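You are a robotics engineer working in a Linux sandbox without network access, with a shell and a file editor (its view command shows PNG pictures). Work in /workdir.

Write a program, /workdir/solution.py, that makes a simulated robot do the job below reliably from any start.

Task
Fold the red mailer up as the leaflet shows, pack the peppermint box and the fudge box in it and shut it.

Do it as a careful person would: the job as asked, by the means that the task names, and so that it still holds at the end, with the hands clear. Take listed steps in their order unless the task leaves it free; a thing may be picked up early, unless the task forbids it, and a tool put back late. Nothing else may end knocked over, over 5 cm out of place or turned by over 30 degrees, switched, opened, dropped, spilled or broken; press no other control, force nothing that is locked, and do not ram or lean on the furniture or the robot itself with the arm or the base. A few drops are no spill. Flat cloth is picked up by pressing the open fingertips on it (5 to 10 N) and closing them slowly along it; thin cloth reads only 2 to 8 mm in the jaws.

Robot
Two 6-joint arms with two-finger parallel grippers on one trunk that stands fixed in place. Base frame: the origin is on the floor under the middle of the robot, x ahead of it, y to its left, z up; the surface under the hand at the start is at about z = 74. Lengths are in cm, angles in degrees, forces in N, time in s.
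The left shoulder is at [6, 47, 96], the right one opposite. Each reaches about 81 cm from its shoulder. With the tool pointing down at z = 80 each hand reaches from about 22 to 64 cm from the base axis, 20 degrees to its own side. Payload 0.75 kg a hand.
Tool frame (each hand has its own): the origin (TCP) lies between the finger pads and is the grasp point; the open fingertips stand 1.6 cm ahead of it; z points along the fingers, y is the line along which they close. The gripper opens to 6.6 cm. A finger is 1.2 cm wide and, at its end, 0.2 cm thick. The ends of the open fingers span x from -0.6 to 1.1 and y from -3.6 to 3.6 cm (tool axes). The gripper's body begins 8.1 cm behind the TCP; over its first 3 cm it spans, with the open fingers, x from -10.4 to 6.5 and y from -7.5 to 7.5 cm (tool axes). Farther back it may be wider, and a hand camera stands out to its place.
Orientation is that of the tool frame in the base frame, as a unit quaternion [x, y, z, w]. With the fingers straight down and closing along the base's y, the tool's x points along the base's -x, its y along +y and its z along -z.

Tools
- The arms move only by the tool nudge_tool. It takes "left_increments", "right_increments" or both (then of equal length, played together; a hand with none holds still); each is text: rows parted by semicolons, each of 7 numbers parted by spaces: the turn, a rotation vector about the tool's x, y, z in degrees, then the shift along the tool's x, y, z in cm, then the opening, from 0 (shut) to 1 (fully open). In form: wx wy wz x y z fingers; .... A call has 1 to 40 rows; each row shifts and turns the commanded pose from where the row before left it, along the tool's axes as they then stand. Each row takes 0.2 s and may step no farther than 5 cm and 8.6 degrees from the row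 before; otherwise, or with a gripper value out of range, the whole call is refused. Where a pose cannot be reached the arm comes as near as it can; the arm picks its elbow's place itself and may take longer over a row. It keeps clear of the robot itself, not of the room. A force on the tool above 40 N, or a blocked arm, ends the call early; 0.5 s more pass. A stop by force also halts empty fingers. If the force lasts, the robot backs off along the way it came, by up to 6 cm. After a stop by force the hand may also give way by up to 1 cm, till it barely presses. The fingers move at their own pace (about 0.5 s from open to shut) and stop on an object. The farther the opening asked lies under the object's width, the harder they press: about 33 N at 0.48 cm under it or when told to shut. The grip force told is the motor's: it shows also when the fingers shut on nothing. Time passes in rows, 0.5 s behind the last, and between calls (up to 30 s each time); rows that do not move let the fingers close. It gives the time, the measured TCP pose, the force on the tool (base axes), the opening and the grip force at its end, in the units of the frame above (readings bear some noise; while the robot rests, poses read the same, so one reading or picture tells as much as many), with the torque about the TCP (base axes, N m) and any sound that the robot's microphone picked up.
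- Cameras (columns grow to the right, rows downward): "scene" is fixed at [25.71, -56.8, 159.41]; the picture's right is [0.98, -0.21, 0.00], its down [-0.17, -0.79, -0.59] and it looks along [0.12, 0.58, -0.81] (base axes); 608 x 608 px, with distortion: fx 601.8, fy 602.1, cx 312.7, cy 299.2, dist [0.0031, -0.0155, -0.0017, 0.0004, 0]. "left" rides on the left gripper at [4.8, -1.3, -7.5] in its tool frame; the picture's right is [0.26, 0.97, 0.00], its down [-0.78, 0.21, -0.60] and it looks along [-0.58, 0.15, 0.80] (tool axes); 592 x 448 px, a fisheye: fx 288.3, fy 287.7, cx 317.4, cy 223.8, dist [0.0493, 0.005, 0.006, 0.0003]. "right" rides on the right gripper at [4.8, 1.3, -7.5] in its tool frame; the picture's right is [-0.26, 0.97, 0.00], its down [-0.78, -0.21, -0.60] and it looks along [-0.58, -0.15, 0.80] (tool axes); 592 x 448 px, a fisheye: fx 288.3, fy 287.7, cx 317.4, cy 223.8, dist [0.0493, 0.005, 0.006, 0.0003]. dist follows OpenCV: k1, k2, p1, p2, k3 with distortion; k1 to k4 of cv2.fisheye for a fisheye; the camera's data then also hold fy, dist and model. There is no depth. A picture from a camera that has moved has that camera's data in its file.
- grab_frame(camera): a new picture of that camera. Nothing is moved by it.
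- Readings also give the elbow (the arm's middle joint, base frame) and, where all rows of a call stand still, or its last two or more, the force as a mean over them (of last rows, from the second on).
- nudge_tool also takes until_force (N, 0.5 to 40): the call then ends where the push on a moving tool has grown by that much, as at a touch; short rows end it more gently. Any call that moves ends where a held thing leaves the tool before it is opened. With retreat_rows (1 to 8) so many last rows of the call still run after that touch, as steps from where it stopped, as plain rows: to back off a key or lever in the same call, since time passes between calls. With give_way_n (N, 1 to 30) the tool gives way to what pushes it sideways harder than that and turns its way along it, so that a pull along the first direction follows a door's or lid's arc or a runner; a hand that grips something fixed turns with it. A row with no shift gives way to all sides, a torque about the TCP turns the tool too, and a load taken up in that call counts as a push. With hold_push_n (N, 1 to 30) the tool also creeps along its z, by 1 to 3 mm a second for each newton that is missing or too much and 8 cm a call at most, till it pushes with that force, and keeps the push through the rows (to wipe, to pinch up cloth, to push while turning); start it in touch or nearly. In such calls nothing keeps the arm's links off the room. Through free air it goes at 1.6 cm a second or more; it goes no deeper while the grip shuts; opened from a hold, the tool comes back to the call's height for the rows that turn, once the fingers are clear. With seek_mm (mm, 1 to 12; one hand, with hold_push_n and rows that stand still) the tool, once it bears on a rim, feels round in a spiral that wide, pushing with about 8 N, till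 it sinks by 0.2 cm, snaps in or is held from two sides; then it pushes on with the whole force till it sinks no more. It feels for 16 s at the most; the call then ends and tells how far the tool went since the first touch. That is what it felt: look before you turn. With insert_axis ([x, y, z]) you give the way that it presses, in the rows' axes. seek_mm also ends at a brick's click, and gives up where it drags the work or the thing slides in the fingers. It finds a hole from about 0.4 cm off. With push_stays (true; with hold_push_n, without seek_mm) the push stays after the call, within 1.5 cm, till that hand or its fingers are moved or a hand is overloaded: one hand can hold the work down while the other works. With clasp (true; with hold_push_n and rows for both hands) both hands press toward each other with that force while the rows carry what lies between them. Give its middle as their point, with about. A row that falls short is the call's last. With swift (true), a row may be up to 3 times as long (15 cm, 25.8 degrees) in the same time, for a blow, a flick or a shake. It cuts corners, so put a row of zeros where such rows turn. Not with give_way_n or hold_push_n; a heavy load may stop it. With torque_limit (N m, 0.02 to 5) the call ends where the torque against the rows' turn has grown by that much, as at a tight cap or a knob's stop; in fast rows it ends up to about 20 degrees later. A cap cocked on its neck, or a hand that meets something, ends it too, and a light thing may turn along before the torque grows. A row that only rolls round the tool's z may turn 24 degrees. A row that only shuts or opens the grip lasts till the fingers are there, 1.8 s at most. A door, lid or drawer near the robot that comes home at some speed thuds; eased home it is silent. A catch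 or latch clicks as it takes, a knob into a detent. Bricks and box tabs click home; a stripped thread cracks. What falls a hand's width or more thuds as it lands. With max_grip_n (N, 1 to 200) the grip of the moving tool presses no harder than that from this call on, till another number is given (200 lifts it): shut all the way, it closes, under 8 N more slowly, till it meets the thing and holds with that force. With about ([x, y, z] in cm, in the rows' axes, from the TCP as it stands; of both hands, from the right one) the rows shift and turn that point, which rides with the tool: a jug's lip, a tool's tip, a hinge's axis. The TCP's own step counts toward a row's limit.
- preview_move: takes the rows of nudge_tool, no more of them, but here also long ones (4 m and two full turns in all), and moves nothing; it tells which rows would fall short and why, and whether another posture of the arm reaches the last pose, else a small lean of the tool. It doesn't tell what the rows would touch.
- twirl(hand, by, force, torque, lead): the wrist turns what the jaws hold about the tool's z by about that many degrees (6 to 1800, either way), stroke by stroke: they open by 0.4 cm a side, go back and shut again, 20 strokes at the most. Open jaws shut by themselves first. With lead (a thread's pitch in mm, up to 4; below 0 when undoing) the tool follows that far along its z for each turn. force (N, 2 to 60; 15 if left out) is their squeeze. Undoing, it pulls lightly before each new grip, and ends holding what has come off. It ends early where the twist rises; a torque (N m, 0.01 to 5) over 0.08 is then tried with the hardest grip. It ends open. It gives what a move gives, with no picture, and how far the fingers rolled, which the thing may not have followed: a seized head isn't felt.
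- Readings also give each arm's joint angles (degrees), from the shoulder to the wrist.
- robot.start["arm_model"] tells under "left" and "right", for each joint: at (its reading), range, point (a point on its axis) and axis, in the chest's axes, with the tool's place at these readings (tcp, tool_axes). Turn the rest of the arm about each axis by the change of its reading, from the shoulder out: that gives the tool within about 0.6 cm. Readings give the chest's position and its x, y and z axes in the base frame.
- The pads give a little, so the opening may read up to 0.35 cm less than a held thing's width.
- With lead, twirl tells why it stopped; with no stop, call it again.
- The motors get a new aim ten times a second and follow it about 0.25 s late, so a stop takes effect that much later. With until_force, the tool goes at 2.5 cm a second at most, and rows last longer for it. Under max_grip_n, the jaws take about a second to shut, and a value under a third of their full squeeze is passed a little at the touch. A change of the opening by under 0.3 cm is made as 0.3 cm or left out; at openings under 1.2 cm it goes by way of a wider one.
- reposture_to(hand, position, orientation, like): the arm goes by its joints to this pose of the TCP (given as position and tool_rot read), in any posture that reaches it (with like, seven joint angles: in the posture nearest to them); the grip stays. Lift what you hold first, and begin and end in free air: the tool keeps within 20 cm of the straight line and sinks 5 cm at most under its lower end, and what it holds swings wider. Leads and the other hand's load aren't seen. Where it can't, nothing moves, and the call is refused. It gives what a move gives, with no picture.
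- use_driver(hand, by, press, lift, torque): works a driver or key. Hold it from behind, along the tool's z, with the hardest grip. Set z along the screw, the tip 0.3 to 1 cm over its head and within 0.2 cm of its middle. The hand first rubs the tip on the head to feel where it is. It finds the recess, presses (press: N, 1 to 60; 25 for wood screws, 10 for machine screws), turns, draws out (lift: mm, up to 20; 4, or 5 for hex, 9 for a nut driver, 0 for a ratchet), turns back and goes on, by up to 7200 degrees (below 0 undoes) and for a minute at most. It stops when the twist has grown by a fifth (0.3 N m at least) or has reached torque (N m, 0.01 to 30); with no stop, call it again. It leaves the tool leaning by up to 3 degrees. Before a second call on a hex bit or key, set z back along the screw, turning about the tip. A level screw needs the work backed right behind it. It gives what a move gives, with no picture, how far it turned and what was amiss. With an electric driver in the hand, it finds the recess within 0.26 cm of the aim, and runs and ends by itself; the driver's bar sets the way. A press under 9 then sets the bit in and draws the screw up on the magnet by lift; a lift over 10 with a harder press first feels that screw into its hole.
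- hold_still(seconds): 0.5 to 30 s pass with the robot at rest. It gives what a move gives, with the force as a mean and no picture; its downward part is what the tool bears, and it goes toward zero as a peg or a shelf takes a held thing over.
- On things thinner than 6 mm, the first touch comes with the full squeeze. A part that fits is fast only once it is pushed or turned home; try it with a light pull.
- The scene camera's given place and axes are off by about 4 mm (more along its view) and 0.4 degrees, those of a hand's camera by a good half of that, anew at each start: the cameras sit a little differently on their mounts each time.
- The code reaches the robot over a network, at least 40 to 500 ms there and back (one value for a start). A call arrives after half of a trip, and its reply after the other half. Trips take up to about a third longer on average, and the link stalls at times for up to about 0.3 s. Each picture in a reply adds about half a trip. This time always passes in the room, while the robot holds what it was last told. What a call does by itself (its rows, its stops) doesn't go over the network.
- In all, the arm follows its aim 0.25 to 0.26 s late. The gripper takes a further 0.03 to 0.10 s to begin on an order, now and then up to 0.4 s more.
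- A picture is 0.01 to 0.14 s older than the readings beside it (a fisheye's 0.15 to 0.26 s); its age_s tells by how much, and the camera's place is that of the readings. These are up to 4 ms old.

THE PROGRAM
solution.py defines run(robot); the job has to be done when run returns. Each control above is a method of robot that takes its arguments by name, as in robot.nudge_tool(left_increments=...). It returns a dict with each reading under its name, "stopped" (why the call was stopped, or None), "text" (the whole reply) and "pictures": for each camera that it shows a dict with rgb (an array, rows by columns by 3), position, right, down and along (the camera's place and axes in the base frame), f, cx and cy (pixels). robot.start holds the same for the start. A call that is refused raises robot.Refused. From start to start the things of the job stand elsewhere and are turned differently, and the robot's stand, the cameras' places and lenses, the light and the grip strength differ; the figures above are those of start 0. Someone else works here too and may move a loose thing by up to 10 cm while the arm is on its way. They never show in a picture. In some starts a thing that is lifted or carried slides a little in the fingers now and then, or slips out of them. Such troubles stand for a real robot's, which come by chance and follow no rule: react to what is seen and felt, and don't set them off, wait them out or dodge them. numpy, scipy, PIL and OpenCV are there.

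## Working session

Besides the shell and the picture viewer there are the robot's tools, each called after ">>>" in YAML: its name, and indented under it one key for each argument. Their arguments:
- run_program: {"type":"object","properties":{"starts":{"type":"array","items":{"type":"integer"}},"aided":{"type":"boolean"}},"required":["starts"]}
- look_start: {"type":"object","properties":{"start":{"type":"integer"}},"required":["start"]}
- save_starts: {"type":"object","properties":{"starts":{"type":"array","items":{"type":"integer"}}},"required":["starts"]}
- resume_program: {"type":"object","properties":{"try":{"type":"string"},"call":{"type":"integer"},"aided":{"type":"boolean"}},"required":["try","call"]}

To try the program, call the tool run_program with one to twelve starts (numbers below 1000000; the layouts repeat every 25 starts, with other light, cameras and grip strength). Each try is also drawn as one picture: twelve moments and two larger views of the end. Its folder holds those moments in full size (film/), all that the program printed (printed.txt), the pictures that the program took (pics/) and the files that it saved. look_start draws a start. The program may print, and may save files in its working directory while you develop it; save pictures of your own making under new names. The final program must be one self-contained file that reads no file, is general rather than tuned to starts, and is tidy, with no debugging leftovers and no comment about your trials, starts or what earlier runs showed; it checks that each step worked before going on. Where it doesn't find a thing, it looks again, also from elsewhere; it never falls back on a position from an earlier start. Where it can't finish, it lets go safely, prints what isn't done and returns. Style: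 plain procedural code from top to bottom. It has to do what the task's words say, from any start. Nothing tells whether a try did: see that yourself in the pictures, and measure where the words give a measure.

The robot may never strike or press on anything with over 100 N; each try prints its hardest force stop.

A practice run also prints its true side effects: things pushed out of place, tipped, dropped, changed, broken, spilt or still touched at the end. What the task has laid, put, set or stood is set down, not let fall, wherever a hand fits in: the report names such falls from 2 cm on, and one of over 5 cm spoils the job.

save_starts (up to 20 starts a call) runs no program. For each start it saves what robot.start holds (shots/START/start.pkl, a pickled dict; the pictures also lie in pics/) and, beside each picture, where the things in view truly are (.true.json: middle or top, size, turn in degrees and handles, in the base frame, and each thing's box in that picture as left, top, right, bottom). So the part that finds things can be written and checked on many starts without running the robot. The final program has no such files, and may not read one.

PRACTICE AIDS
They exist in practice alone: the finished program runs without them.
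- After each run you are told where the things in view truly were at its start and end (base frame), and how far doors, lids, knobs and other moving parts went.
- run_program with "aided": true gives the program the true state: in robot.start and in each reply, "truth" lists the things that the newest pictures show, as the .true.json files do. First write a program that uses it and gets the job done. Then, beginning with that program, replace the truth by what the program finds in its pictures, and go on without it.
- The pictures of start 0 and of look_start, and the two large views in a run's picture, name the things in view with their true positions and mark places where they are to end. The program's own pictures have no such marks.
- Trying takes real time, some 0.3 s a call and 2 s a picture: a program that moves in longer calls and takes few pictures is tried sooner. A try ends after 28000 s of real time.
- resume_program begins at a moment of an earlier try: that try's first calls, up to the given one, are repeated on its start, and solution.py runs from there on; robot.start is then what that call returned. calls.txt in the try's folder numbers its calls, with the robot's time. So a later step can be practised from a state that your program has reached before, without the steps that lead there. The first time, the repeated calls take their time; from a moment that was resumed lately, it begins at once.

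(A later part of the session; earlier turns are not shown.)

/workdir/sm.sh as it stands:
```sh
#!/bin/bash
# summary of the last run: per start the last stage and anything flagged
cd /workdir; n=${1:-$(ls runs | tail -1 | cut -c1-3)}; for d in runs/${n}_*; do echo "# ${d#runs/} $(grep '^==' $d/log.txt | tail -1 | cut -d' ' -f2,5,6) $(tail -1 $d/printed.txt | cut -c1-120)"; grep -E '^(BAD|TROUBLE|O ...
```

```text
truly, at the start (base frame, cm): red mailer middle [31.3, -9.8, 74.1], turned -97.0 degrees; peppermint box middle [42.7, 34.6, 74.8], turned -171.0 degrees; red mailer inside top [31.7, -9.8, 74.3], turned -97.0 degrees; fudge box middle [36.5, -45.9, 74.9], turned -171.0 degrees; red mailer left wall top middle [33.1, 6.6, 74.1], turned to 0.0 degrees (shut 90.0, open 0.0); red mailer left outer wall middle [32.8, 3.1, 74.1], turned to -0.0 degrees (shut 90.0, open 0.0); red mailer left inner wall middle [33.5, 10.0, 74.1], turned to 0.0 degrees (shut 90.0, open 0.0); red mailer left back ear middle [41.2, 1.2, 74.1], turned to 0.0 degrees (shut 90.0, open 0.0); red mailer left front ear middle [24.0, 3.1, 74.1], turned to -0.0 degrees (shut 90.0, open 0.0); red mailer left lid wing middle [49.9, -0.8, 74.1], turned to 0.0 degrees (shut 90.0, open 0.0); red mailer back wall middle [40.0, -10.8, 74.1], turned to -0.0 degrees (shut 90.0, open 0.0); red mailer front wall middle [22.6, -8.8, 74.1], turned to 0.0 degrees (shut 90.0, open 0.0); red mailer right back ear middle [38.5, -22.7, 74.1], turned to 0.0 degrees (shut 90.0, open 0.0); red mailer right outer wall middle [29.8, -22.7, 74.1], turned to -0.0 degrees (shut 90.0, open 0.0); red mailer right wall top middle [29.4, -26.2, 74.1], turned to 0.0 degrees (shut 90.0, open 0.0); red mailer lid middle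 [48.6, -11.8, 74.1], turned to -0.0 degrees (shut 90.0, open 0.0)
truly, at the end (base frame, cm): red mailer right wall top middle [38.6, -9.8, 80.5], turned to 88.1 degrees (shut 90.0, open 0.0); red mailer left wall top middle [38.5, 9.3, 80.5], turned to 89.3 degrees (shut 90.0, open 0.0); red mailer right outer wall middle [38.6, -10.1, 77.3], turned to 89.6 degrees (shut 90.0, open 0.0); red mailer left outer wall middle [38.5, 9.6, 77.3], turned to 89.6 degrees (shut 90.0, open 0.0); red mailer right inner wall middle [38.6, -9.4, 77.4], turned to 91.2 degrees (shut 90.0, open 0.0); red mailer right lid wing middle [38.7, -8.5, 77.9], turned to 100.4 degrees (shut 90.0, open 0.0); red mailer left inner wall middle [38.5, 8.9, 77.4], turned to 90.1 degrees (shut 90.0, open 0.0); red mailer left lid wing middle [38.6, 7.9, 78.0], turned to 103.2 degrees (shut 90.0, open 0.0); red mailer lid middle [38.6, -0.2, 80.2], turned to 91.5 degrees (shut 90.0, open 0.0); red mailer front wall middle [32.8, -0.3, 77.3], turned to 89.5 degrees (shut 90.0, open 0.0); red mailer tuck flap middle [33.1, -0.3, 77.2], turned to 88.1 degrees (shut 90.0, open 0.0); red mailer back wall middle [44.1, -0.2, 77.3], turned to 90.9 degrees (shut 90.0, open 0.0)
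truly, parts that move: red mailer left wall top turns from 90 (shut) to 0 (open) degrees: 0 at the start, 0 to 99 on the way, 89.3 at the end; red mailer left outer wall turns from 90 (shut) to 0 (open) degrees: -0 at the start, -0 to 90.6 on the way, 89.6 at the end; red mailer left inner wall turns from 90 (shut) to 0 (open) degrees: 0 at the start, 0 to 109.5 on the way, 90.1 at the end; red mailer left back ear turns from 90 (shut) to 0 (open) degrees: 0 at the start, 0 to 172 on the way, 89.5 at the end; red mailer left front ear turns from 90 (shut) to 0 (open) degrees: -0 at the start, -14.8 to 172 on the way, 89.5 at the end; red mailer left lid wing turns from 90 (shut) to 0 (open) degrees: 0 at the start, 0 to 172 on the way, 103.2 at the end; red mailer back wall turns from 90 (shut) to 0 (open) degrees: -0 at the start, -0 to 90.9 on the way, 90.9 at the end; red mailer front wall turns from 90 (shut) to 0 (open) degrees: 0 at the start, 0 to 143.5 on the way, 89.5 at the end

start 15: the program ran to its end; ended at 1260 s after 606 calls; force stops 0; side effects: none; picture: runs/072_start15/film.png
truly, at the start (base frame, cm): red mailer middle [35.5, -8.2, 74.1], turned -69.0 degrees; peppermint box middle [45.2, 34.8, 74.8], turned -130.0 degrees; red mailer inside top [35.9, -8.1, 74.3], turned -69.0 degrees; fudge box middle [52.9, -36.2, 74.9], turned 13.0 degrees; red mailer right outer wall middle [40.2, -20.3, 74.1], turned to -0.0 degrees (shut 90.0, open 0.0); red mailer right wall top middle [41.5, -23.6, 74.1], turned to 0.0 degrees (shut 90.0, open 0.0); red mailer right front ear middle [31.8, -22.5, 74.1], turned to -0.0 degrees (shut 90.0, open 0.0); red mailer right back ear middle [47.9, -16.2, 74.1], turned to 0.0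 degrees (shut 90.0, open 0.0); red mailer right inner wall middle [42.8, -26.8, 74.1], turned to 0.0 degrees (shut 90.0, open 0.0); red mailer front wall middle [27.3, -11.4, 74.1], turned to 0.0 degrees (shut 90.0, open 0.0); red mailer back wall middle [43.7, -5.0, 74.1], turned to -0.0 degrees (shut 90.0, open 0.0); red mailer right lid wing middle [55.8, -12.1, 74.1], turned to 0.0 degrees (shut 90.0, open 0.0); red mailer left wall top middle [29.5, 7.1, 74.1], turned to 0.0 degrees (shut 90.0, open 0.0); red mailer left inner wall middle [28.2, 10.3, 74.1], turned to 0.0 degrees (shut 90.0, open 0.0); red mailer lid middle [51.8, -1.8, 74.1], turned to -0.0 degrees (shut 90.0, open 0.0); red mailer left outer wall middle [30.8, 3.9, 74.1], turned to -0.0 degrees (shut 90.0, open 0.0)
truly, at the end (base frame, cm): red mailer left wall top middle [37.6, 9.3, 80.5], turned to 89.7 degrees (shut 90.0, open 0.0); red mailer right wall top middle [37.4, -9.7, 80.5], turned to 79.8 degrees (shut 90.0, open 0.0); red mailer left outer wall middle [37.6, 9.6, 77.3], turned to 89.6 degrees (shut 90.0, open 0.0); red mailer right outer wall middle [37.4, -10.1, 77.3], turned to 89.6 degrees (shut 90.0, open 0.0); red mailer left inner wall middle [37.6, 8.9, 77.4], turned to 89.6 degrees (shut 90.0, open 0.0); red mailer right inner wall middle [37.4, -9.4, 77.5], turned to 99.4 degrees (shut 90.0, open 0.0); red mailer left lid wing middle [37.7, 8.0, 78.0], turned to 103.2 degrees (shut 90.0, open 0.0); red mailer lid middle [37.6, -0.2, 80.2], turned to 91.5 degrees (shut 90.0, open 0.0); red mailer front wall middle [31.9, -0.2, 77.3], turned to 89.4 degrees (shut 90.0, open 0.0); red mailer tuck flap middle [32.2, -0.2, 77.2], turned to 88.1 degrees (shut 90.0, open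 0.0); red mailer back wall middle [43.1, -0.3, 77.3], turned to 90.9 degrees (shut 90.0, open 0.0)
truly, parts that move: red mailer right outer wall turns from 90 (shut) to 0 (open) degrees: -0 at the start, -0 to 90.5 on the way, 89.6 at the end; red mailer right wall top turns from 90 (shut) to 0 (open) degrees: 0 at the start, 0 to 82.2 on the way, 79.8 at the end; red mailer right front ear turns from 90 (shut) to 0 (open) degrees: -0 at the start, -20.8 to 172 on the way, 89.6 at the end; red mailer right back ear turns from 90 (shut) to 0 (open) degrees: 0 at the start, -0.1 to 172 on the way, 89.5 at the end; red mailer right inner wall turns from 90 (shut) to 0 (open) degrees: 0 at the start, 0 to 111.2 on the way, 99.4 at the end; red mailer front wall turns from 90 (shut) to 0 (open) degrees: 0 at the start, 0 to 145.4 on the way, 89.4 at the end; red mailer back wall turns from 90 (shut) to 0 (open) degrees: -0 at the start, -0 to 90.9 on the way, 90.9 at the end; red mailer right lid wing turns from 90 (shut) to 0 (open) degrees: 0 at the start, 0 to 172 on the way, 99.9 at the end

start 18: the program ran to its end; ended at 1207 s after 622 calls; force stops 1, the hardest at 43 N; side effects: none; picture: runs/072_start18/film.png
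truly, at the start (base frame, cm): red mailer middle [26.7, 2.4, 74.1], turned -66.0 degrees; peppermint box middle [47.8, 40.5, 74.8], turned 7.0 degrees; red mailer inside top [27.1, 2.6, 74.3], turned -66.0 degrees; fudge box middle [52.3, -30.0, 74.9], turned 149.0 degrees; red mailer left lid wing middle [38.3, 19.6, 74.1], turned to 0.0 degrees (shut 90.0, open 0.0); red mailer left back ear middle [29.8, 16.9, 74.1], turned to 0.0 degrees (shut 90.0, open 0.0); red mailer right outer wall middle [32.0, -9.5, 74.1], turned to -0.0 degrees (shut 90.0, open 0.0); red mailer right front ear middle [23.7, -12.1, 74.1], turned to -0.0 degrees (shut 90.0, open 0.0); red mailer right wall top middle [33.4, -12.7, 74.1], turned to 0.0 degrees (shut 90.0, open 0.0); red mailer right inner wall middle [34.8, -15.8, 74.1], turned to 0.0 degrees (shut 90.0, open 0.0); red mailer lid middle [42.7, 9.5, 74.1], turned to -0.0 degrees (shut 90.0, open 0.0); red mailer front wall middle [18.7, -1.1, 74.1], turned to 0.0 degrees (shut 90.0, open 0.0); red mailer right back ear middle [39.5, -5.0, 74.1], turned to 0.0 degrees (shut 90.0, open 0.0); red mailer left wall top middle [20.1, 17.5, 74.1], turned to 0.0 degrees (shut 90.0, open 0.0); red mailer left outer wall middle [21.5, 14.3, 74.1], turned to -0.0 degrees (shut 90.0, open 0.0); red mailer left inner wall middle [18.7, 20.6, 74.1], turned to 0.0 degrees (shut 90.0, open 0.0)
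truly, at the end (base frame, cm): red mailer right wall top middle [38.4, -9.7, 80.5], turned to 78.5 degrees (shut 90.0, open 0.0); red mailer left wall top middle [38.6, 9.3, 80.5], turned to 87.8 degrees (shut 90.0, open 0.0); red mailer right outer wall middle [38.4, -10.1, 77.3], turned to 89.7 degrees (shut 90.0, open 0.0); red mailer left outer wall middle [38.6, 9.6, 77.3], turned to 89.6 degrees (shut 90.0, open 0.0); red mailer right inner wall middle [38.4, -9.4, 77.5], turned to 100.7 degrees (shut 90.0, open 0.0); red mailer left inner wall middle [38.6, 8.9, 77.4], turned to 91.5 degrees (shut 90.0, open 0.0); red mailer left lid wing middle [38.7, 8.0, 78.0], turned to 103.2 degrees (shut 90.0, open 0.0); red mailer lid middle [38.6, -0.2, 80.2], turned to 91.5 degrees (shut 90.0, open 0.0); red mailer front wall middle [32.8, -0.2, 77.3], turned to 89.4 degrees (shut 90.0, open 0.0); red mailer tuck flap middle [33.1, -0.2, 77.2], turned to 88.1 degrees (shut 90.0, open 0.0); red mailer back wall middle [44.1, -0.3, 77.3], turned to 90.9 degrees (shut 90.0, open 0.0)
truly, parts that move: red mailer left lid wing turns from 90 (shut) to 0 (open) degrees: 0 at the start, 0 to 172 on the way, 103.2 at the end; red mailer left back ear turns from 90 (shut) to 0 (open) degrees: 0 at the start, 0 to 172 on the way, 89.5 at the end; red mailer right outer wall turns from 90 (shut) to 0 (open) degrees: -0 at the start, -0 to 90.6 on the way, 89.7 at the end; red mailer right front ear turns from 90 (shut) to 0 (open) degrees: -0 at the start, -12.3 to 172 on the way, 89.6 at the end; red mailer right wall top turns from 90 (shut) to 0 (open) degrees: 0 at the start, 0 to 81.4 on the way, 78.5 at the end; red mailer right inner wall turns from 90 (shut) to 0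 (open) degrees: 0 at the start, 0 to 110.7 on the way, 100.7 at the end; red mailer lid turns from 90 (shut) to 0 (open) degrees: -0 at the start, -1.4 to 91.5 on the way, 91.5 at the end; red mailer front wall turns from 90 (shut) to 0 (open) degrees: 0 at the start, 0 to 142.3 on the way, 89.4 at the end
Hindered: an arm was blocked.

start 20: the program ran to its end; ended at 1206 s after 593 calls; force stops 0; side effects: none; picture: runs/072_start20/film.png
truly, at the start (base frame, cm): red mailer middle [29.0, -4.7, 74.1], turned -75.0 degrees; peppermint box middle [33.4, 33.4, 74.8], turned 53.0 degrees; red mailer inside top [29.4, -4.6, 74.3], turned -75.0 degrees; fudge box middle [29.1, -46.6, 74.9], turned 76.0 degrees; red mailer left back ear middle [34.3, 9.1, 74.1], turned to 0.0 degrees (shut 90.0, open 0.0); red mailer left outer wall middle [25.7, 7.9, 74.1], turned to -0.0 degrees (shut 90.0, open 0.0); red mailer left wall top middle [24.8, 11.2, 74.1], turned to 0.0 degrees (shut 90.0, open 0.0); red mailer left lid wing middle [43.1, 10.4, 74.1], turned to 0.0 degrees (shut 90.0, open 0.0); red mailer right inner wall middle [34.1, -24.0, 74.1], turned to 0.0 degrees (shut 90.0, open 0.0); red mailer left inner wall middle [23.9, 14.5, 74.1], turned to 0.0 degrees (shut 90.0, open 0.0); red mailer right wall top middle [33.2, -20.7, 74.1], turned to 0.0 degrees (shut 90.0, open 0.0); red mailer back wall middle [37.5, -2.5, 74.1], turned to -0.0 degrees (shut 90.0, open 0.0); red mailer right outer wall middle [32.3, -17.3, 74.1], turned to -0.0 degrees (shut 90.0, open 0.0); red mailer right back ear middle [40.4, -14.1, 74.1], turned to 0.0 degrees (shut 90.0, open 0.0); red mailer lid middle [45.9, -0.3, 74.1], turned to -0.0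 degrees (shut 90.0, open 0.0); red mailer left front ear middle [17.6, 4.7, 74.1], turned to -0.0 degrees (shut 90.0, open 0.0)
truly, at the end (base frame, cm): red mailer right wall top middle [37.3, -10.1, 80.5], turned to 86.6 degrees (shut 90.0, open 0.0); red mailer left wall top middle [37.7, 9.0, 80.5], turned to 86.3 degrees (shut 90.0, open 0.0); red mailer right outer wall middle [37.3, -10.4, 77.3], turned to 89.6 degrees (shut 90.0, open 0.0); red mailer left outer wall middle [37.7, 9.3, 77.3], turned to 89.6 degrees (shut 90.0, open 0.0); red mailer right inner wall middle [37.3, -9.7, 77.4], turned to 92.8 degrees (shut 90.0, open 0.0); red mailer left inner wall middle [37.7, 8.6, 77.4], turned to 93.0 degrees (shut 90.0, open 0.0); red mailer right lid wing middle [37.5, -8.8, 77.9], turned to 100.3 degrees (shut 90.0, open 0.0); red mailer lid middle [37.6, -0.6, 80.2], turned to 91.5 degrees (shut 90.0, open 0.0); red mailer front wall middle [31.8, -0.4, 77.3], turned to 89.5 degrees (shut 90.0, open 0.0); red mailer tuck flap middle [32.1, -0.4, 77.2], turned to 88.1 degrees (shut 90.0, open 0.0); red mailer back wall middle [43.1, -0.7, 77.3], turned to 90.9 degrees (shut 90.0, open 0.0)
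truly, parts that move: red mailer left back ear turns from 90 (shut) to 0 (open) degrees: 0 at the start, -0.1 to 172 on the way, 89.5 at the end; red mailer left outer wall turns from 90 (shut) to 0 (open) degrees: -0 at the start, -0 to 90.4 on the way, 89.6 at the end; red mailer left wall top turns from 90 (shut) to 0 (open) degrees: 0 at the start, 0 to 98.8 on the way, 86.3 at the end; red mailer left lid wing turns from 90 (shut) to 0 (open) degrees: 0 at the start, 0 to 172 on the way, 103.2 at the end; red mailer right inner wall turns from 90 (shut) to 0 (open) degrees: 0 at the start, 0 to 109.5 on the way, 92.8 at the end; red mailer left inner wall turns from 90 (shut) to 0 (open) degrees: 0 at the start, 0 to 109.3 on the way, 93 at the end; red mailer right wall top turns from 90 (shut) to 0 (open) degrees: 0 at the start, 0 to 96.6 on the way, 86.6 at the end; red mailer back wall turns from 90 (shut) to 0 (open) degrees: -0 at the start, -0 to 90.9 on the way, 90.9 at the end

start 21: the program ran to its end; ended at 1242 s after 611 calls; force stops 0; side effects: none; picture: runs/072_start21/film.png
truly, at the start (base frame, cm): red mailer middle [34.5, -4.3, 74.1], turned -108.0 degrees; peppermint box middle [50.7, 25.3, 74.8], turned -5.0 degrees; red mailer inside top [34.9, -4.4, 74.3], turned -108.0 degrees; fudge box middle [41.9, -41.0, 74.9], turned 161.0 degrees; red mailer left inner wall middle [40.7, 14.6, 74.1], turned to 0.0 degrees (shut 90.0, open 0.0); red mailer left wall top middle [39.6, 11.4, 74.1], turned to 0.0 degrees (shut 90.0, open 0.0); red mailer left outer wall middle [38.5, 8.1, 74.1], turned to -0.0 degrees (shut 90.0, open 0.0); red mailer left front ear middle [30.0, 9.8, 74.1], turned to -0.0 degrees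 (shut 90.0, open 0.0); red mailer left back ear middle [46.5, 4.4, 74.1], turned to 0.0 degrees (shut 90.0, open 0.0); red mailer right back ear middle [39.1, -18.4, 74.1], turned to 0.0 degrees (shut 90.0, open 0.0); red mailer right wall top middle [29.4, -20.0, 74.1], turned to 0.0 degrees (shut 90.0, open 0.0); red mailer right outer wall middle [30.5, -16.7, 74.1], turned to -0.0 degrees (shut 90.0, open 0.0); red mailer right inner wall middle [28.4, -23.2, 74.1], turned to 0.0 degrees (shut 90.0, open 0.0); red mailer right lid wing middle [47.7, -20.2, 74.1], turned to 0.0 degrees (shut 90.0, open 0.0); red mailer back wall middle [42.9, -7.0, 74.1], turned to -0.0 degrees (shut 90.0, open 0.0); red mailer left lid wing middle [54.6, 0.8, 74.1], turned to 0.0 degrees (shut 90.0, open 0.0)
truly, at the end (base frame, cm): red mailer left wall top middle [37.6, 9.8, 80.5], turned to 86.0 degrees (shut 90.0, open 0.0); red mailer right wall top middle [37.9, -9.3, 80.5], turned to 83.3 degrees (shut 90.0, open 0.0); red mailer left outer wall middle [37.6, 10.1, 77.3], turned to 89.6 degrees (shut 90.0, open 0.0); red mailer right outer wall middle [37.9, -9.6, 77.3], turned to 89.6 degrees (shut 90.0, open 0.0); red mailer left inner wall middle [37.6, 9.4, 77.4], turned to 93.4 degrees (shut 90.0, open 0.0); red mailer left lid wing middle [37.8, 8.4, 78.0], turned to 103.1 degrees (shut 90.0, open 0.0); red mailer right inner wall middle [37.9, -8.9, 77.4], turned to 96.0 degrees (shut 90.0, open 0.0); red mailer right lid wing middle [38.0, -8.0, 77.9], turned to 100.3 degrees (shut 90.0, open 0.0); red mailer lid middle [37.8, 0.3, 80.2], turned to 91.5 degrees (shut 90.0, open 0.0); red mailer front wall middle [32.1, 0.2, 77.3], turned to 89.5 degrees (shut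 90.0, open 0.0); red mailer tuck flap middle [32.4, 0.2, 77.2], turned to 88.1 degrees (shut 90.0, open 0.0); red mailer back wall middle [43.4, 0.3, 77.3], turned to 90.9 degrees (shut 90.0, open 0.0)
truly, parts that move: red mailer left inner wall turns from 90 (shut) to 0 (open) degrees: 0 at the start, 0 to 109.4 on the way, 93.4 at the end; red mailer left wall top turns from 90 (shut) to 0 (open) degrees: 0 at the start, 0 to 98.9 on the way, 86 at the end; red mailer left outer wall turns from 90 (shut) to 0 (open) degrees: -0 at the start, -0 to 90.6 on the way, 89.6 at the end; red mailer left front ear turns from 90 (shut) to 0 (open) degrees: -0 at the start, -15.4 to 172 on the way, 89.6 at the end; red mailer left back ear turns from 90 (shut) to 0 (open) degrees: 0 at the start, 0 to 172 on the way, 89.6 at the end; red mailer right back ear turns from 90 (shut) to 0 (open) degrees: 0 at the start, -0.1 to 172 on the way, 89.5 at the end; red mailer right wall top turns from 90 (shut) to 0 (open) degrees: 0 at the start, 0 to 89.7 on the way, 83.3 at the end; red mailer right outer wall turns from 90 (shut) to 0 (open) degrees: -0 at the start, -0 to 90.6 on the way, 89.6 at the end

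start 24: the program ran to its end; ended at 1291 s after 596 calls; force stops 0; side effects: none; picture: runs/072_start24/film.png
truly, at the start (base frame, cm): red mailer middle [34.5, -5.9, 74.1], turned -66.0 degrees; peppermint box middle [28.9, 25.2, 74.8], turned 26.0 degrees; red mailer inside top [34.9, -5.8, 74.3], turned -66.0 degrees; fudge box middle [39.6, -42.0, 74.9], turned -126.0 degrees; red mailer left back ear middle [37.5, 8.6, 74.1], turned to 0.0 degrees (shut 90.0, open 0.0); red mailer left outer wall middle [29.2, 5.9, 74.1], turned to -0.0 degrees (shut 90.0, open 0.0); red mailer left wall top middle [27.8, 9.1, 74.1], turned to 0.0 degrees (shut 90.0, open 0.0); red mailer right inner wall middle [42.7, -24.1, 74.1], turned to 0.0 degrees (shut 90.0, open 0.0); red mailer left inner wall middle [26.4, 12.2, 74.1], turned to 0.0 degrees (shut 90.0, open 0.0); red mailer back wall middle [42.6, -2.3, 74.1], turned to -0.0 degrees (shut 90.0, open 0.0); red mailer left lid wing middle [46.0, 11.3, 74.1], turned to 0.0 degrees (shut 90.0, open 0.0); red mailer right wall top middle [41.3, -21.0, 74.1], turned to 0.0 degrees (shut 90.0, open 0.0); red mailer left front ear middle [21.7, 1.5, 74.1], turned to -0.0 degrees (shut 90.0, open 0.0); red mailer right front ear middle [31.5, -20.4, 74.1], turned to -0.0 degrees (shut 90.0, open 0.0); red mailer right outer wall middle [39.9, -17.8, 74.1], turned to -0.0 degrees (shut 90.0, open 0.0); red mailer lid middle [50.5, 1.2, 74.1], turned to -0.0 degrees (shut 90.0, open 0.0)
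truly, at the end (base frame, cm): red mailer right wall top middle [38.5, -10.2, 80.5], turned to 83.5 degrees (shut 90.0, open 0.0); red mailer left wall top middle [38.5, 8.9, 80.5], turned to 87.6 degrees (shut 90.0, open 0.0); red mailer right outer wall middle [38.5, -10.5, 77.3], turned to 89.6 degrees (shut 90.0, open 0.0); red mailer right inner wall middle [38.5, -9.8, 77.4], turned to 95.8 degrees (shut 90.0, open 0.0); red mailer right lid wing middle [38.6, -9.4, 77.9], turned to 89.1 degrees (shut 90.0, open 0.0); red mailer left outer wall middle [38.5, 9.2, 77.3], turned to 89.6 degrees (shut 90.0, open 0.0); red mailer left inner wall middle [38.5, 8.5, 77.4], turned to 91.8 degrees (shut 90.0, open 0.0); red mailer left lid wing middle [38.6, 7.5, 78.0], turned to 103.1 degrees (shut 90.0, open 0.0); red mailer lid middle [38.5, -0.7, 80.2], turned to 91.4 degrees (shut 90.0, open 0.0); red mailer front wall middle [32.8, -0.6, 77.3], turned to 89.4 degrees (shut 90.0, open 0.0); red mailer tuck flap middle [33.1, -0.6, 77.2], turned to 88.2 degrees (shut 90.0, open 0.0); red mailer back wall middle [44.1, -0.7, 77.3], turned to 91.0 degrees (shut 90.0, open 0.0)
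truly, parts that move: red mailer left back ear turns from 90 (shut) to 0 (open) degrees: 0 at the start, 0 to 172 on the way, 89.5 at the end; red mailer left outer wall turns from 90 (shut) to 0 (open) degrees: -0 at the start, -0 to 90.7 on the way, 89.6 at the end; red mailer left wall top turns from 90 (shut) to 0 (open) degrees: 0 at the start, 0 to 98.9 on the way, 87.6 at the end; red mailer right inner wall turns from 90 (shut) to 0 (open) degrees: 0 at the start, 0 to 109.5 on the way, 95.8 at the end; red mailer left inner wall turns from 90 (shut) to 0 (open) degrees: 0 at the start, 0 to 109.3 on the way, 91.8 at the end; red mailer back wall turns from 90 (shut) to 0 (open) degrees: -0 at the start, -0 to 91 on the way, 91 at the end; red mailer left lid wing turns from 90 (shut) to 0 (open) degrees: 0 at the start, 0 to 172 on the way, 103.1 at the end; red mailer right wall top turns from 90 (shut) to 0 (open) degrees: 0 at the start, -0.1 to 94.9 on the way, 83.5 at the end
```

```bash
cd /workdir && ./sm.sh 072 14
```

```text
# 072_start10 shut 570, t=1206 
ODD 256 {'stopped in row 1 (right hand)': 'LEFT'}
# 072_start12 shut 596, t=1327 
# 072_start14 shut 618, t=1342 
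ODD 273 {'stopped in row 1 (right hand)': 'LEFT'}
ODD 397 {'stopped in row 2 (left hand)': 'LEFT'}
ODD 398 {'stopped in row 2 (left hand)': 'LEFT'}
# 072_start15 shut 605, t=1254 
# 072_start18 shut 621, t=1201 Hindered: an arm was blocked.
ODD 132 {'stops so far': '1, the hardest at 43 N', 'stopped in row 1 (right hand)': 'FORCE 43 N (the readings are from after the s
RETRY lay_ear_over an arm was blocked
ODD 133 {'stops so far': '1, the hardest at 43 N'}
ODD 134 {'stops so far': '1, the hardest at 43 N'}
ODD 135 {'stops so far': '1, the hardest at 43 N'}
ODD 136 {'stops so far': '1, the hardest at 43 N'}
ODD 137 {'stops so far': '1, the hardest at 43 N'}
ODD 138 {'stops so far': '1, the hardest at 43 N'}
ODD 139 {'stops so far': '1, the hardest at 43 N'}
RETRY right back ear 0
ODD 143 {'stops so far': '1, the hardest at 43 N'}
ODD 144 {'stops so far': '1, the hardest at 43 N'}
ODD 145 {'stops so far': '1, the hardest at 43 N'}
ODD 146 {'stops so far': '1, the hardest at 43 N'}
# 072_start19 shut 582, t=1157 
ODD 561 {'stopped in row 4 (left hand)': 'LEFT'}
# 072_start20 shut 592, t=1200 
# 072_start21 shut 610, t=1236 
ODD 283 {'stopped in row 1 (right hand)': 'LEFT'}
ODD 284 {'stopped in row 1 (right hand)': 'LEFT'}
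RETRY grasp
# 072_start24 shut 595, t=1285 
ODD 283 {'stopped in row 2 (right hand)': 'LEFT'}
BAD wings rw=86 
# 072_start5 shut 627, t=1421 
ODD 283 {'stopped in row 1 (right hand)': 'LEFT'}
ODD 404 {'stopped in row 2 (left hand)': 'LEFT'}
ODD 407 {'stopped in row 1 (left hand)': 'LEFT'}
# 072_start7 shut 614, t=1330 
ODD 299 {'stopped in row 1 (right hand)': 'LEFT'}
ODD 394 {'stopped in row 1 (left hand)': 'LEFT'}
# 072_start8 shut 638, t=1426 
ODD 70 {'stopped in row 1 (right hand)': 'LEFT'}
ODD 308 {'stopped in row 1 (right hand)': 'LEFT'}
ODD 420 {'stopped in row 1 (left hand)': 'LEFT'}
```

```bash
cd /workdir && grep -v '^ODD 1[3-9][3-9]\|^ODD [2-6]' runs/072_start18/log.txt | sed -n '1,45p' | cut -c1-210; sed -n '/^12[6-9] \|^13[0-4] /p' runs/072_start18/calls_log.txt | cut -c1-200
```

```text
calibrated [0.26 0.3  0.51 0.16 0.32 0.3  0.2  0.2  0.44 0.18 0.22 0.45 0.29]
== survey done, call 33, t=42 M(-0.2,0.2,0.1,y0,t0) |l 7.2,13.3,14.5 e-0.0,0.1,0.0 f3 |r -4.9,-12.8,13.6 e-0.1,-0.2,0.2 f10 
posture [  12.   68.   39.   18.  101. -133.]
posture [ 12.  68.  39.  18. 101.  47.]
sight fudge box 0.02 [ 52.5  -30.33   2.59]
posture [  12.   69.   38.   18.  102. -133.]
posture [ 12.  69.  38.  18. 102.  47.]
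gripped M(-0.2,0.2,0.1,y0,t0) p(47.8,40.5,0.8,y7,t0) f(52.3,-30.0,0.9,y149,t0) |r 10.0,-39.9,0.3 e-0.1,0.3,-0.1 f12 w5.13 
parked True M(-0.2,0.2,0.1,y0,t0) p(47.8,40.5,0.8,y7,t0) f(48.7,-42.1,0.9,y114,t0) |r 1.9,-49.5,0.3 e-0.2,-0.0,-0.1 f5 
== sweets done, call 62, t=81 M(-0.2,0.2,0.1,y0,t0) p(47.8,40.5,0.8,y7,t0) f(48.7,-42.1,0.9,y114,t0) |l 13.9,29.7,20.3 e-0.3,0.2,0.3 f4 |r -14.2,-34.8,20.5 e-0.0,-0.3,0.5 f11 
fit 0.98 [27.   2.3 24. ] M(-0.2,0.2,y0) 
fit 0.98 [31.7 -4.3  3.6] M(-0.2,0.1,y-1) 
fit 0.98 [31.3 -4.1 -0.2] M(-0.3,0.1,y0) 
== layout done, call 91, t=123 M(-0.3,0.1,0.2,y0,t0) |l 5.3,13.0,14.0 e0.0,0.0,-0.0 f8 |r 4.7,-12.7,14.6 e0.2,0.3,0.6 f7 
closed M(-0.1,0.1,0.2,y-1,t0) |l 8.6,13.5,0.1 e0.3,1.3,-0.1 f21 w2.48 
arc M(-0.1,0.0,0.2,y-1,t0) lbe=51 |l 8.6,12.1,4.2 e-0.0,0.4,0.0 f26 w1.56 
pushed M(-0.1,0.0,0.2,y-1,t0) lbe=172 |l 8.6,3.7,1.7 e0.3,-0.2,0.2 f20 |r 8.3,-3.1,0.6 e0.0,-0.3,-0.0 f15 
fit 0.96 [31.4 -4.2 -0.9] M(-0.2,0.1,y-0) 
== ear1 done, call 122, t=193 M(-0.2,0.1,0.2,y-0,t0) lbe=100 |l 4.8,13.1,14.6 e0.0,-0.1,0.6 f7 |r 4.9,-13.0,14.0 e-0.1,-0.2,0.0 f12 
ODD 132 {'stops so far': '1, the hardest at 43 N', 'stopped in row 1 (right hand)': 'the force on the tool passed its limit at 43 N (the readings are from after the stop); the commanded pose is now the measured
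RETRY lay_ear_over an arm was blocked
fit 0.96 [31.5 -4.3 -1. ] M(-0.2,0.2,y-0) 
RETRY right back ear 0
ODD 150 {'stops so far': '1, the hardest at 43 N'}
ODD 151 {'stops so far': '1, the hardest at 43 N'}
ODD 152 {'stops so far': '1, the hardest at 43 N'}
closed M(-0.2,0.3,0.2,y-0,t0) lbe=100 |r 8.5,-13.3,0.4 e0.2,-1.1,0.2 f24 w2.52 
arc M(-0.1,0.4,0.2,y1,t0) lbe=99 rbe=46 |r 8.7,-12.1,4.1 e0.2,-0.6,-0.3 f16 w1.72 
ODD 160 {'stops so far': '1, the hardest at 43 N'}
pushed M(-0.1,0.4,0.2,y1,t0) lbe=99 rbe=172 |l 8.2,3.2,0.3 e-0.0,0.5,-0.4 f11 |r 8.6,-3.9,1.9 e0.3,-0.1,0.4 f26 
fit 0.95 [31.6 -3.9  0.1] M(-0.3,0.1,y-0) 
== ear2 done, call 173, t=300 M(-0.3,0.1,0.2,y-0,t0) lbe=99 rbe=100 |l 5.1,12.6,13.9 e-0.1,0.1,-0.1 f15 |r 5.0,-13.5,14.1 e0.4,-0.1,0.1 f7 
ODD 180 {'stops so far': '1, the hardest at 43 N'}
ODD 181 {'stops so far': '1, the hardest at 43 N'}
ODD 182 {'stops so far': '1, the hardest at 43 N'}
pinched M(-0.3,0.1,0.2,y-0,t0) lbe=99 rbe=90 |l -4.5,2.9,0.4 e-0.2,0.2,-0.4 f9 |r 8.8,-9.6,2.7 e0.1,-0.1,-0.1 f13 w0.19 
raised M(-0.2,0.1,0.1,y-0,t0) B=86 F=1 lbe=99 rbe=91 |l -4.4,2.9,0.4 e-0.2,0.2,-0.4 f7 |r 3.6,-9.5,3.6 e0.4,-0.0,0.2 f9 w0.19 
ODD 190 {'stops so far': '1, the hardest at 43 N'}
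ODD 191 {'stops so far': '1, the hardest at 43 N'}
ODD 192 {'stops so far': '1, the hardest at 43 N'}
tipped 45 M(1.4,0.3,4.3,y-0,t43) B=41 F=1 L=2 lbe=99 rbe=91 ro=1 |l -10.7,1.3,15.3 e0.1,-0.1,0.4 f11 w6.39 |r 9.0,-9.4,2.9 e0.2,0.1,0.1 f20 w0.19 
pinched M(1.4,0.3,4.2,y-0,t43) B=41 F=13 L=2 lbe=99 rbe=91 |l -4.7,1.4,11.2 e0.2,-0.0,0.4 f13 w0.26 |r 9.0,-9.4,2.8 e0.2,0.1,0.1 f17 w0.19 
carried M(0.4,0.4,0.7,y0,t5) B=42 F=84 lbe=99 rbe=91 |l -5.2,1.4,5.0 e0.2,-0.0,0.5 f6 w0.20 |r 4.9,-35.8,11.9 e-0.1,-0.3,0.1 f14 
carried M(0.6,0.1,0.5,y-1,t4) B=26 F=140 lbe=99 lfe=-5 rbe=91 rfe=-5 |l -1.8,1.3,3.1 e0.1,-0.1,0.6 f27 w0.22 |r 4.9,-35.8,12.0 e-0.1,-0.3,0.2 f9 
held M(0.6,0.2,0.4,y-1,t3) B=25 F=141 lbe=99 lfe=-11 rbe=91 rfe=-11 |l -1.8,1.4,2.8 e0.0,0.1,0.0 f4 w0.19 |r 5.0,-35.9,12.3 e-0.0,-0.4,0.6 f2 
126 202 {'l': 6} [ 0.2  0.4 -0.1  0.2 -0.4 -0.2] [-0.2 -0.8 -0.1 -0.5  0.1  0.3] 
127 204 {'l': 6} [-0.2  1.5  1.   0.   0.1 -0.4] [-0.2 -0.8 -0.2 -0.5  0.2  0.2] 
128 206 {'r': 9} [-0.1  1.6  0.9 -0.2  0.1 -0.4] [-0.2  1.   0.2 -0.1 -0.2 -0.4] 
129 207 {'r': 1} [-0.1  1.6  0.9 -0.2  0.1 -0.4] [-0.5  0.6  0.1 -0.4 -0.2 -0.2] 
130 208 {'r': 3} [-0.1  1.6  0.9 -0.2  0.1 -0.4] [-0.4  0.8  0.2 -0.6 -0.6  0.1] 
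131 210 {'r': 8} [-0.1  1.6  0.7 -0.3  0.5 -0.2] [-0.3  1.3  0.2 -0.5 -1.1 -0.7] 
132 214 {'r': 1} [-0.1  1.6  0.9 -0.1  0.1 -0.4] [ 0.7  1.4 -0.5  0.4 -2.  -1.3] {'stops so far': '1, the hardest at 43 N', 'stopped in row 1 (right hand)': 'the force on the tool passed its limit at 
133 216 {'l': 1} [ 0.  -0.5  0.1  0.3  0.  -0.3] [-0.1  0.   0.  -0.   0.1 -0. ] {'stops so far': '1, the hardest at 43 N'}
134 217 {'l': 5} [-0.3 -1.6 -0.1 -0.1  1.1 -0.4] [-0.1  0.   0.  -0.   0.1 -0. ] {'stops so far': '1, the hardest at 43 N'}
```

```bash
cd /workdir && sed -n '/== pack2/,$p' runs/072_start24/log.txt | cut -c1-230; echo; sed -n '/== pack2/,$p' runs/072_start19/log.txt | cut -c1-230
```

```text
== pack2 done, call 485, t=1006 M(-0.2,-0.4,0.1,y0,t0) p(2.4,-0.2,1.1,y91,t0) f(1.5,-0.3,2.9,y-89,t0) F=89 |l -10.4,35.5,20.2 e-0.2,0.2,0.2 f9 |r -11.7,-34.8,19.6 e-0.4,-0.1,-0.4 f11 
pinched M(-0.2,0.0,0.1,y0,t0) B=89 F=89 L=-1 |l -10.5,35.5,20.2 e-0.3,0.2,0.2 f6 |r -0.9,-9.2,4.2 e0.3,0.3,0.2 f11 w0.86 
front pushed M(0.2,-0.2,0.1,y-2,t0) B=89 F=91 L=-1 |l -8.9,3.6,4.5 e-0.5,0.1,-0.0 f20 |r -0.8,-9.4,4.2 e0.4,0.1,0.2 f10 w0.86 
fit 0.83 [39.  -0.1 -1.3] M(-0.1,-0.2,y0) F=90/91 B=86/89 L=5/-1 T=-7/-0
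pinched M(-0.1,-0.3,0.1,y0,t0) B=89 F=91 L=-5 T=-4 |l 7.3,6.3,20.4 e0.1,-0.1,-0.0 f3 w0.20 |r -0.8,-9.5,4.2 e0.3,0.1,0.2 f7 w0.86 
turned M(-0.0,-0.3,0.2,y0,t0) B=88 F=91 L=-3 T=126 |l 4.2,6.2,16.0 e-0.0,-0.2,0.1 f14 w0.20 |r -0.8,-9.6,4.2 e0.3,0.0,0.2 f8 w0.86 
fit 0.85 [38.9 -0.  -1. ] M(-0.0,-0.4,y-0) F=90/91 B=86/89 L=6/-1 T=59/67
== flap done, call 516, t=1088 M(-0.0,-0.4,0.1,y-0,t0) B=89 F=91 L=-1 T=67 |l 0.5,14.6,20.9 e-0.3,0.1,0.5 f11 |r -0.7,-9.7,4.2 e0.3,-0.0,0.2 f7 w0.86 
pinched M(0.0,-0.7,0.1,y-0,t0) B=90 F=90 T=67 |l 0.4,14.6,21.1 e-0.4,0.1,0.7 f6 |r 5.7,-6.7,11.7 e-0.1,0.1,-0.2 f17 w0.20 
swept M(-0.2,-1.1,0.2,y1,t0) B=90 T=67 lw=137 |l 5.8,5.8,11.8 e0.2,0.2,-0.1 f16 |r 5.8,-7.0,11.7 e-0.1,-0.2,-0.2 f8 w0.20 
clamped M(0.1,-1.0,0.2,y-1,t0) B=90 T=67 lw=172 |l 5.7,5.1,11.7 e0.1,-0.1,-0.2 f9 w0.63 |r 5.8,-7.1,11.7 e-0.0,-0.3,-0.2 f6 w0.20 
swept M(0.3,-1.1,0.1,y-0,t0) B=90 L=-1 T=67 lw=172 rw=133 |l 5.8,5.1,11.7 e0.3,-0.1,-0.2 f4 w0.63 |r 5.2,-6.1,11.5 e-0.5,-0.5,-0.4 f18 
clamped M(0.1,-1.2,0.1,y-1,t0) B=90 T=67 lw=172 rw=172 |l 5.7,4.9,11.7 e0.1,-0.3,-0.2 f3 w0.63 |r 5.5,-5.7,11.5 e-0.1,-0.5,-0.4 f15 w0.82 
== wings done, call 547, t=1151 M(0.4,-1.3,0.1,y1,t0) L=-1 T=67 lw=103 rw=86 |l 4.5,18.2,15.8 e-0.4,0.2,-0.1 f10 |r 3.9,-18.1,15.7 e-1.0,-0.1,-0.2 f15 
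BAD wings rw=86 
fit 0.83 [39.4 -0.9  0.3] M(-0.2,-0.4,y-0) F=90/90 B=90/nan L=-3/-1 T=68/nan rw=100/86
lid seen -3 M(-0.2,-0.4,0.1,y-0,t0) p(2.5,-0.3,1.1,y90,t0) f(1.7,-0.2,2.9,y-89,t0) F=90 L=-1 lw=103 rw=86 |l -1.3,17.8,9.0 e-0.1,-0.1,0.0 f5 |r -2.4,-16.5,8.6 e-0.5,-0.4,-0.4 f6 
fit 0.75 [39.5 -0.9  0.9] M(-0.2,-0.4,y-1) F=90/90 B=90/90 L=-1/-1 T=68/67 rw=100/86
pinched M(-0.2,-0.3,0.2,y-1,t0) p(2.4,-0.3,1.1,y89,t0) f(1.6,-0.2,2.9,y-90,t0) B=90 F=90 T=67 lw=103 |l -1.2,9.6,3.9 e-0.0,0.1,-0.1 f9 w0.86 |r -12.2,-34.4,19.9 e-0.2,-0.5,-0.1 f6 
fit 0.76 [38.   0.1  1.7] M(-0.2,-0.3,y-2) F=90/90 B=90/90 T=68/67 rw=100/86
fit 0.79 [37.9  0.   0.9] M(-0.1,-0.3,y-1) F=90/nan B=90/nan L=-3/nan T=68/nan rw=100/86
squeezed M(-0.1,-0.3,0.1,y-1,t0) p(2.6,-0.3,1.1,y90,t0) f(1.7,-0.2,2.9,y-90,t0) B=90 L=7 T=115 lw=103 rw=86 |l 3.1,1.5,15.6 e0.5,0.0,0.2 f19 w3.53 |r -0.7,-17.2,8.7 e0.0,-0.2,-0.3 f5 
swung M(0.4,-0.6,0.1,y-1,t0) f(2.2,-0.5,2.9,y-90,t0) F=90 L=73 T=115 lw=103 rw=89 |l -3.6,1.4,8.3 e0.0,-0.1,-0.1 f6 w2.67 |r -0.7,-17.2,8.7 e0.0,-0.2,-0.3 f5 
opened M(0.6,-0.6,0.1,y-1,t0) f(2.3,-0.4,2.9,y-90,t0) F=90 L=75 T=102 lw=103 rw=89 |l -4.6,1.7,8.6 e0.6,0.3,-0.2 f13 |r -0.7,-17.2,8.7 e0.0,-0.2,-0.3 f4 
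pressed M(0.6,-0.6,0.1,y-1,t0) f(2.3,-0.5,2.9,y-90,t0) F=89 L=91 T=88 lw=103 rw=89 |l -4.6,1.5,6.1 e0.6,0.1,0.1 f12 |r -0.7,-17.2,8.6 e0.0,-0.2,-0.4 f2 
fit 0.80 [38.6 -0.3  0.7]  F=90/89 B=90/91 L=92/91 T=90/88
lid seen 92 B=91 F=89 L=91 T=88 lw=103 rw=89 |l -1.5,17.4,9.0 e0.2,0.1,-0.0 f6 |r -1.8,-16.7,8.8 e-0.2,0.0,-0.2 f15 
== shut done, call 595, t=1285 B=91 F=89 L=91 T=88 lw=103 rw=89 |l -1.6,17.4,8.9 e0.1,0.1,-0.1 f4 |r -1.9,-16.7,8.9 e-0.3,0.0,-0.1 f12 

== pack2 done, call 472, t=895 M(-0.3,-0.2,0.1,y-0,t0) p(2.3,-0.3,1.1,y-90,t0) f(1.2,-0.3,2.9,y92,t0) F=89 |l -10.8,35.5,20.3 e0.1,0.2,0.3 f11 |r -10.9,-34.7,19.7 e0.1,-0.0,-0.3 f12 
pinched M(-0.3,0.0,0.1,y-0,t0) B=89 F=89 L=-1 |l -10.9,35.6,20.2 e-0.0,0.2,0.2 f8 |r -0.8,-9.4,4.2 e0.4,0.1,0.2 f10 w0.85 
front pushed M(0.2,-0.3,0.1,y-3,t0) B=89 F=91 L=-1 |l -8.9,3.4,4.6 e-0.5,-0.1,0.1 f22 |r -0.7,-9.6,4.2 e0.5,-0.1,0.2 f9 w0.88 
fit 0.86 [39.5 -0.3 -2.4] M(-0.3,-0.3,y0) F=90/91 B=87/89 L=3/-1 T=-4/-0
pinched M(-0.4,-0.4,0.2,y0,t0) B=89 F=91 L=-5 T=-2 |l 6.8,6.3,20.5 e-0.0,-0.1,0.1 f6 w0.20 |r -0.9,-9.7,4.2 e0.5,-0.1,0.2 f7 w0.85 
turned M(-0.3,-0.4,0.1,y-1,t0) B=88 F=91 L=-2 T=124 |l 3.8,6.2,16.0 e-0.1,-0.2,0.1 f16 w0.20 |r -0.9,-9.7,4.2 e0.5,-0.1,0.2 f7 w0.88 
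fit 0.93 [39.4 -0.6 -1.5] M(-0.4,-0.1,y-0) F=90/91 B=87/89 L=2/-1 T=64/68
== flap done, call 503, t=971 M(-0.4,-0.1,0.1,y-0,t0) B=89 F=91 L=-1 T=68 |l 0.1,14.9,20.4 e-0.4,0.1,0.1 f12 |r -1.0,-9.5,4.2 e0.5,-0.2,0.2 f7 w0.85 
pinched M(-0.4,-0.2,0.1,y-0,t0) B=89 F=90 L=-1 T=68 |l 0.0,15.0,20.7 e-0.5,0.1,0.3 f7 |r 5.7,-6.7,11.4 e-0.2,0.1,-0.5 f12 w0.20 
swept M(-0.3,-0.5,0.2,y-0,t0) B=90 L=-1 T=68 lw=141 |l 5.8,5.8,11.9 e0.1,0.2,0.0 f17 |r 5.8,-7.0,11.4 e-0.2,-0.2,-0.5 f7 w0.20 
clamped M(-0.0,-0.4,0.2,y-1,t0) B=90 L=-1 T=68 lw=172 |l 5.8,5.1,11.9 e0.1,-0.1,0.0 f11 w0.71 |r 5.9,-7.0,11.5 e-0.1,-0.2,-0.4 f5 w0.20 
swept M(0.2,-0.6,0.1,y-0,t0) B=90 T=68 lw=172 rw=136 |l 5.9,5.1,11.9 e0.2,-0.1,0.0 f6 w0.71 |r 5.5,-5.9,11.7 e-0.3,-0.3,-0.1 f16 
clamped M(0.1,-0.6,0.1,y-1,t0) B=90 T=68 lw=172 rw=172 |l 5.8,5.0,11.9 e0.1,-0.2,0.0 f5 w0.71 |r 5.7,-5.5,11.7 e-0.0,-0.3,-0.2 f10 w0.75 
== wings done, call 534, t=1030 M(0.1,-0.5,0.1,y-1,t0) B=90 T=68 lw=103 rw=100 |l 4.7,18.1,15.9 e-0.2,0.1,-0.0 f12 |r 4.3,-18.0,15.4 e-0.7,-0.0,-0.5 f14 
fit 0.82 [39.9 -0.9 -2.7] M(-0.4,-0.2,y-0) F=90/90 B=90/nan L=-2/-0 T=68/nan
lid seen -2 M(-0.4,-0.2,0.1,y-0,t0) p(2.1,-0.4,1.1,y-90,t0) f(1.1,-0.4,2.9,y92,t0) F=90 lw=103 rw=100 |l -1.7,17.3,9.2 e0.1,0.0,0.2 f5 |r -1.5,-16.9,8.8 e-0.3,-0.2,-0.2 f5 
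fit 0.90 [40.1 -0.9 -1. ] M(-0.6,-0.2,y-2) F=90/90 B=90/90 T=68/68
pinched M(-0.5,-0.4,0.2,y-1,t0) p(2.0,-0.6,1.2,y-91,t0) f(0.9,-0.6,2.9,y90,t0) B=90 F=90 T=68 lw=103 |l -1.1,9.5,3.9 e0.1,-0.0,-0.1 f14 w0.85 |r -11.7,-34.9,19.6 e-0.2,-0.6,-0.4 f7 
fit 0.91 [37.6  0.3  1.3] M(-0.6,-0.2,y-1) F=90/90 B=90/90 T=68/68
fit 0.82 [37.3  0.3 -0.3] M(-0.3,-0.2,y0) F=90/nan B=90/nan L=-2/-0 T=68/nan
ODD 561 {'stopped in row 4 (left hand)': 'the held thing left the tool; the commanded pose is now the measured one'}
squeezed M(-0.2,-0.3,0.1,y-1,t0) p(2.3,-0.4,1.1,y-91,t0) f(1.2,-0.4,2.9,y91,t0) B=91 L=7 T=115 lw=103 rw=100 |l 2.9,1.3,15.7 e0.4,-0.2,0.3 f23 w3.40 |r -0.1,-17.0,9.0 e-0.0,-0.0,-0.0 f1 
swung M(-0.1,-0.4,0.1,y-1,t0) f(1.3,-0.4,2.9,y91,t0) F=90 L=74 T=115 lw=103 rw=100 |l -4.0,1.1,8.5 e-0.4,-0.4,0.1 f6 w2.58 |r -0.1,-17.0,9.0 e-0.0,0.0,-0.0 f1 
opened M(0.1,-0.4,0.1,y-1,t0) f(1.5,-0.4,2.9,y91,t0) F=90 L=72 T=103 lw=103 rw=99 |l -5.5,0.7,9.3 e0.2,-0.4,0.4 f15 |r -0.1,-17.0,9.0 e-0.0,0.0,-0.0 f1 
pressed M(0.1,-0.4,0.1,y-1,t0) f(1.5,-0.4,2.9,y91,t0) F=89 L=92 T=88 lw=103 rw=99 |l -5.6,0.9,6.2 e0.0,-0.2,0.2 f10 |r -0.1,-17.0,9.0 e-0.0,0.0,-0.0 f1 
fit 0.82 [37.7 -0.  -1.2]  F=90/90 B=90/91 L=92/92 T=90/88
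lid seen 92 B=91 F=90 L=92 T=88 lw=103 |l -1.6,17.0,9.5 e0.1,-0.3,0.5 f7 w6.39 |r -1.3,-16.9,8.8 e-0.2,-0.2,-0.2 f13 
== shut done, call 582, t=1157 B=91 F=90 L=92 T=88 lw=103 |l -1.6,17.0,9.4 e0.0,-0.3,0.4 f5 w6.39 |r -1.4,-16.9,8.9 e-0.2,-0.2,-0.1 f12 
```

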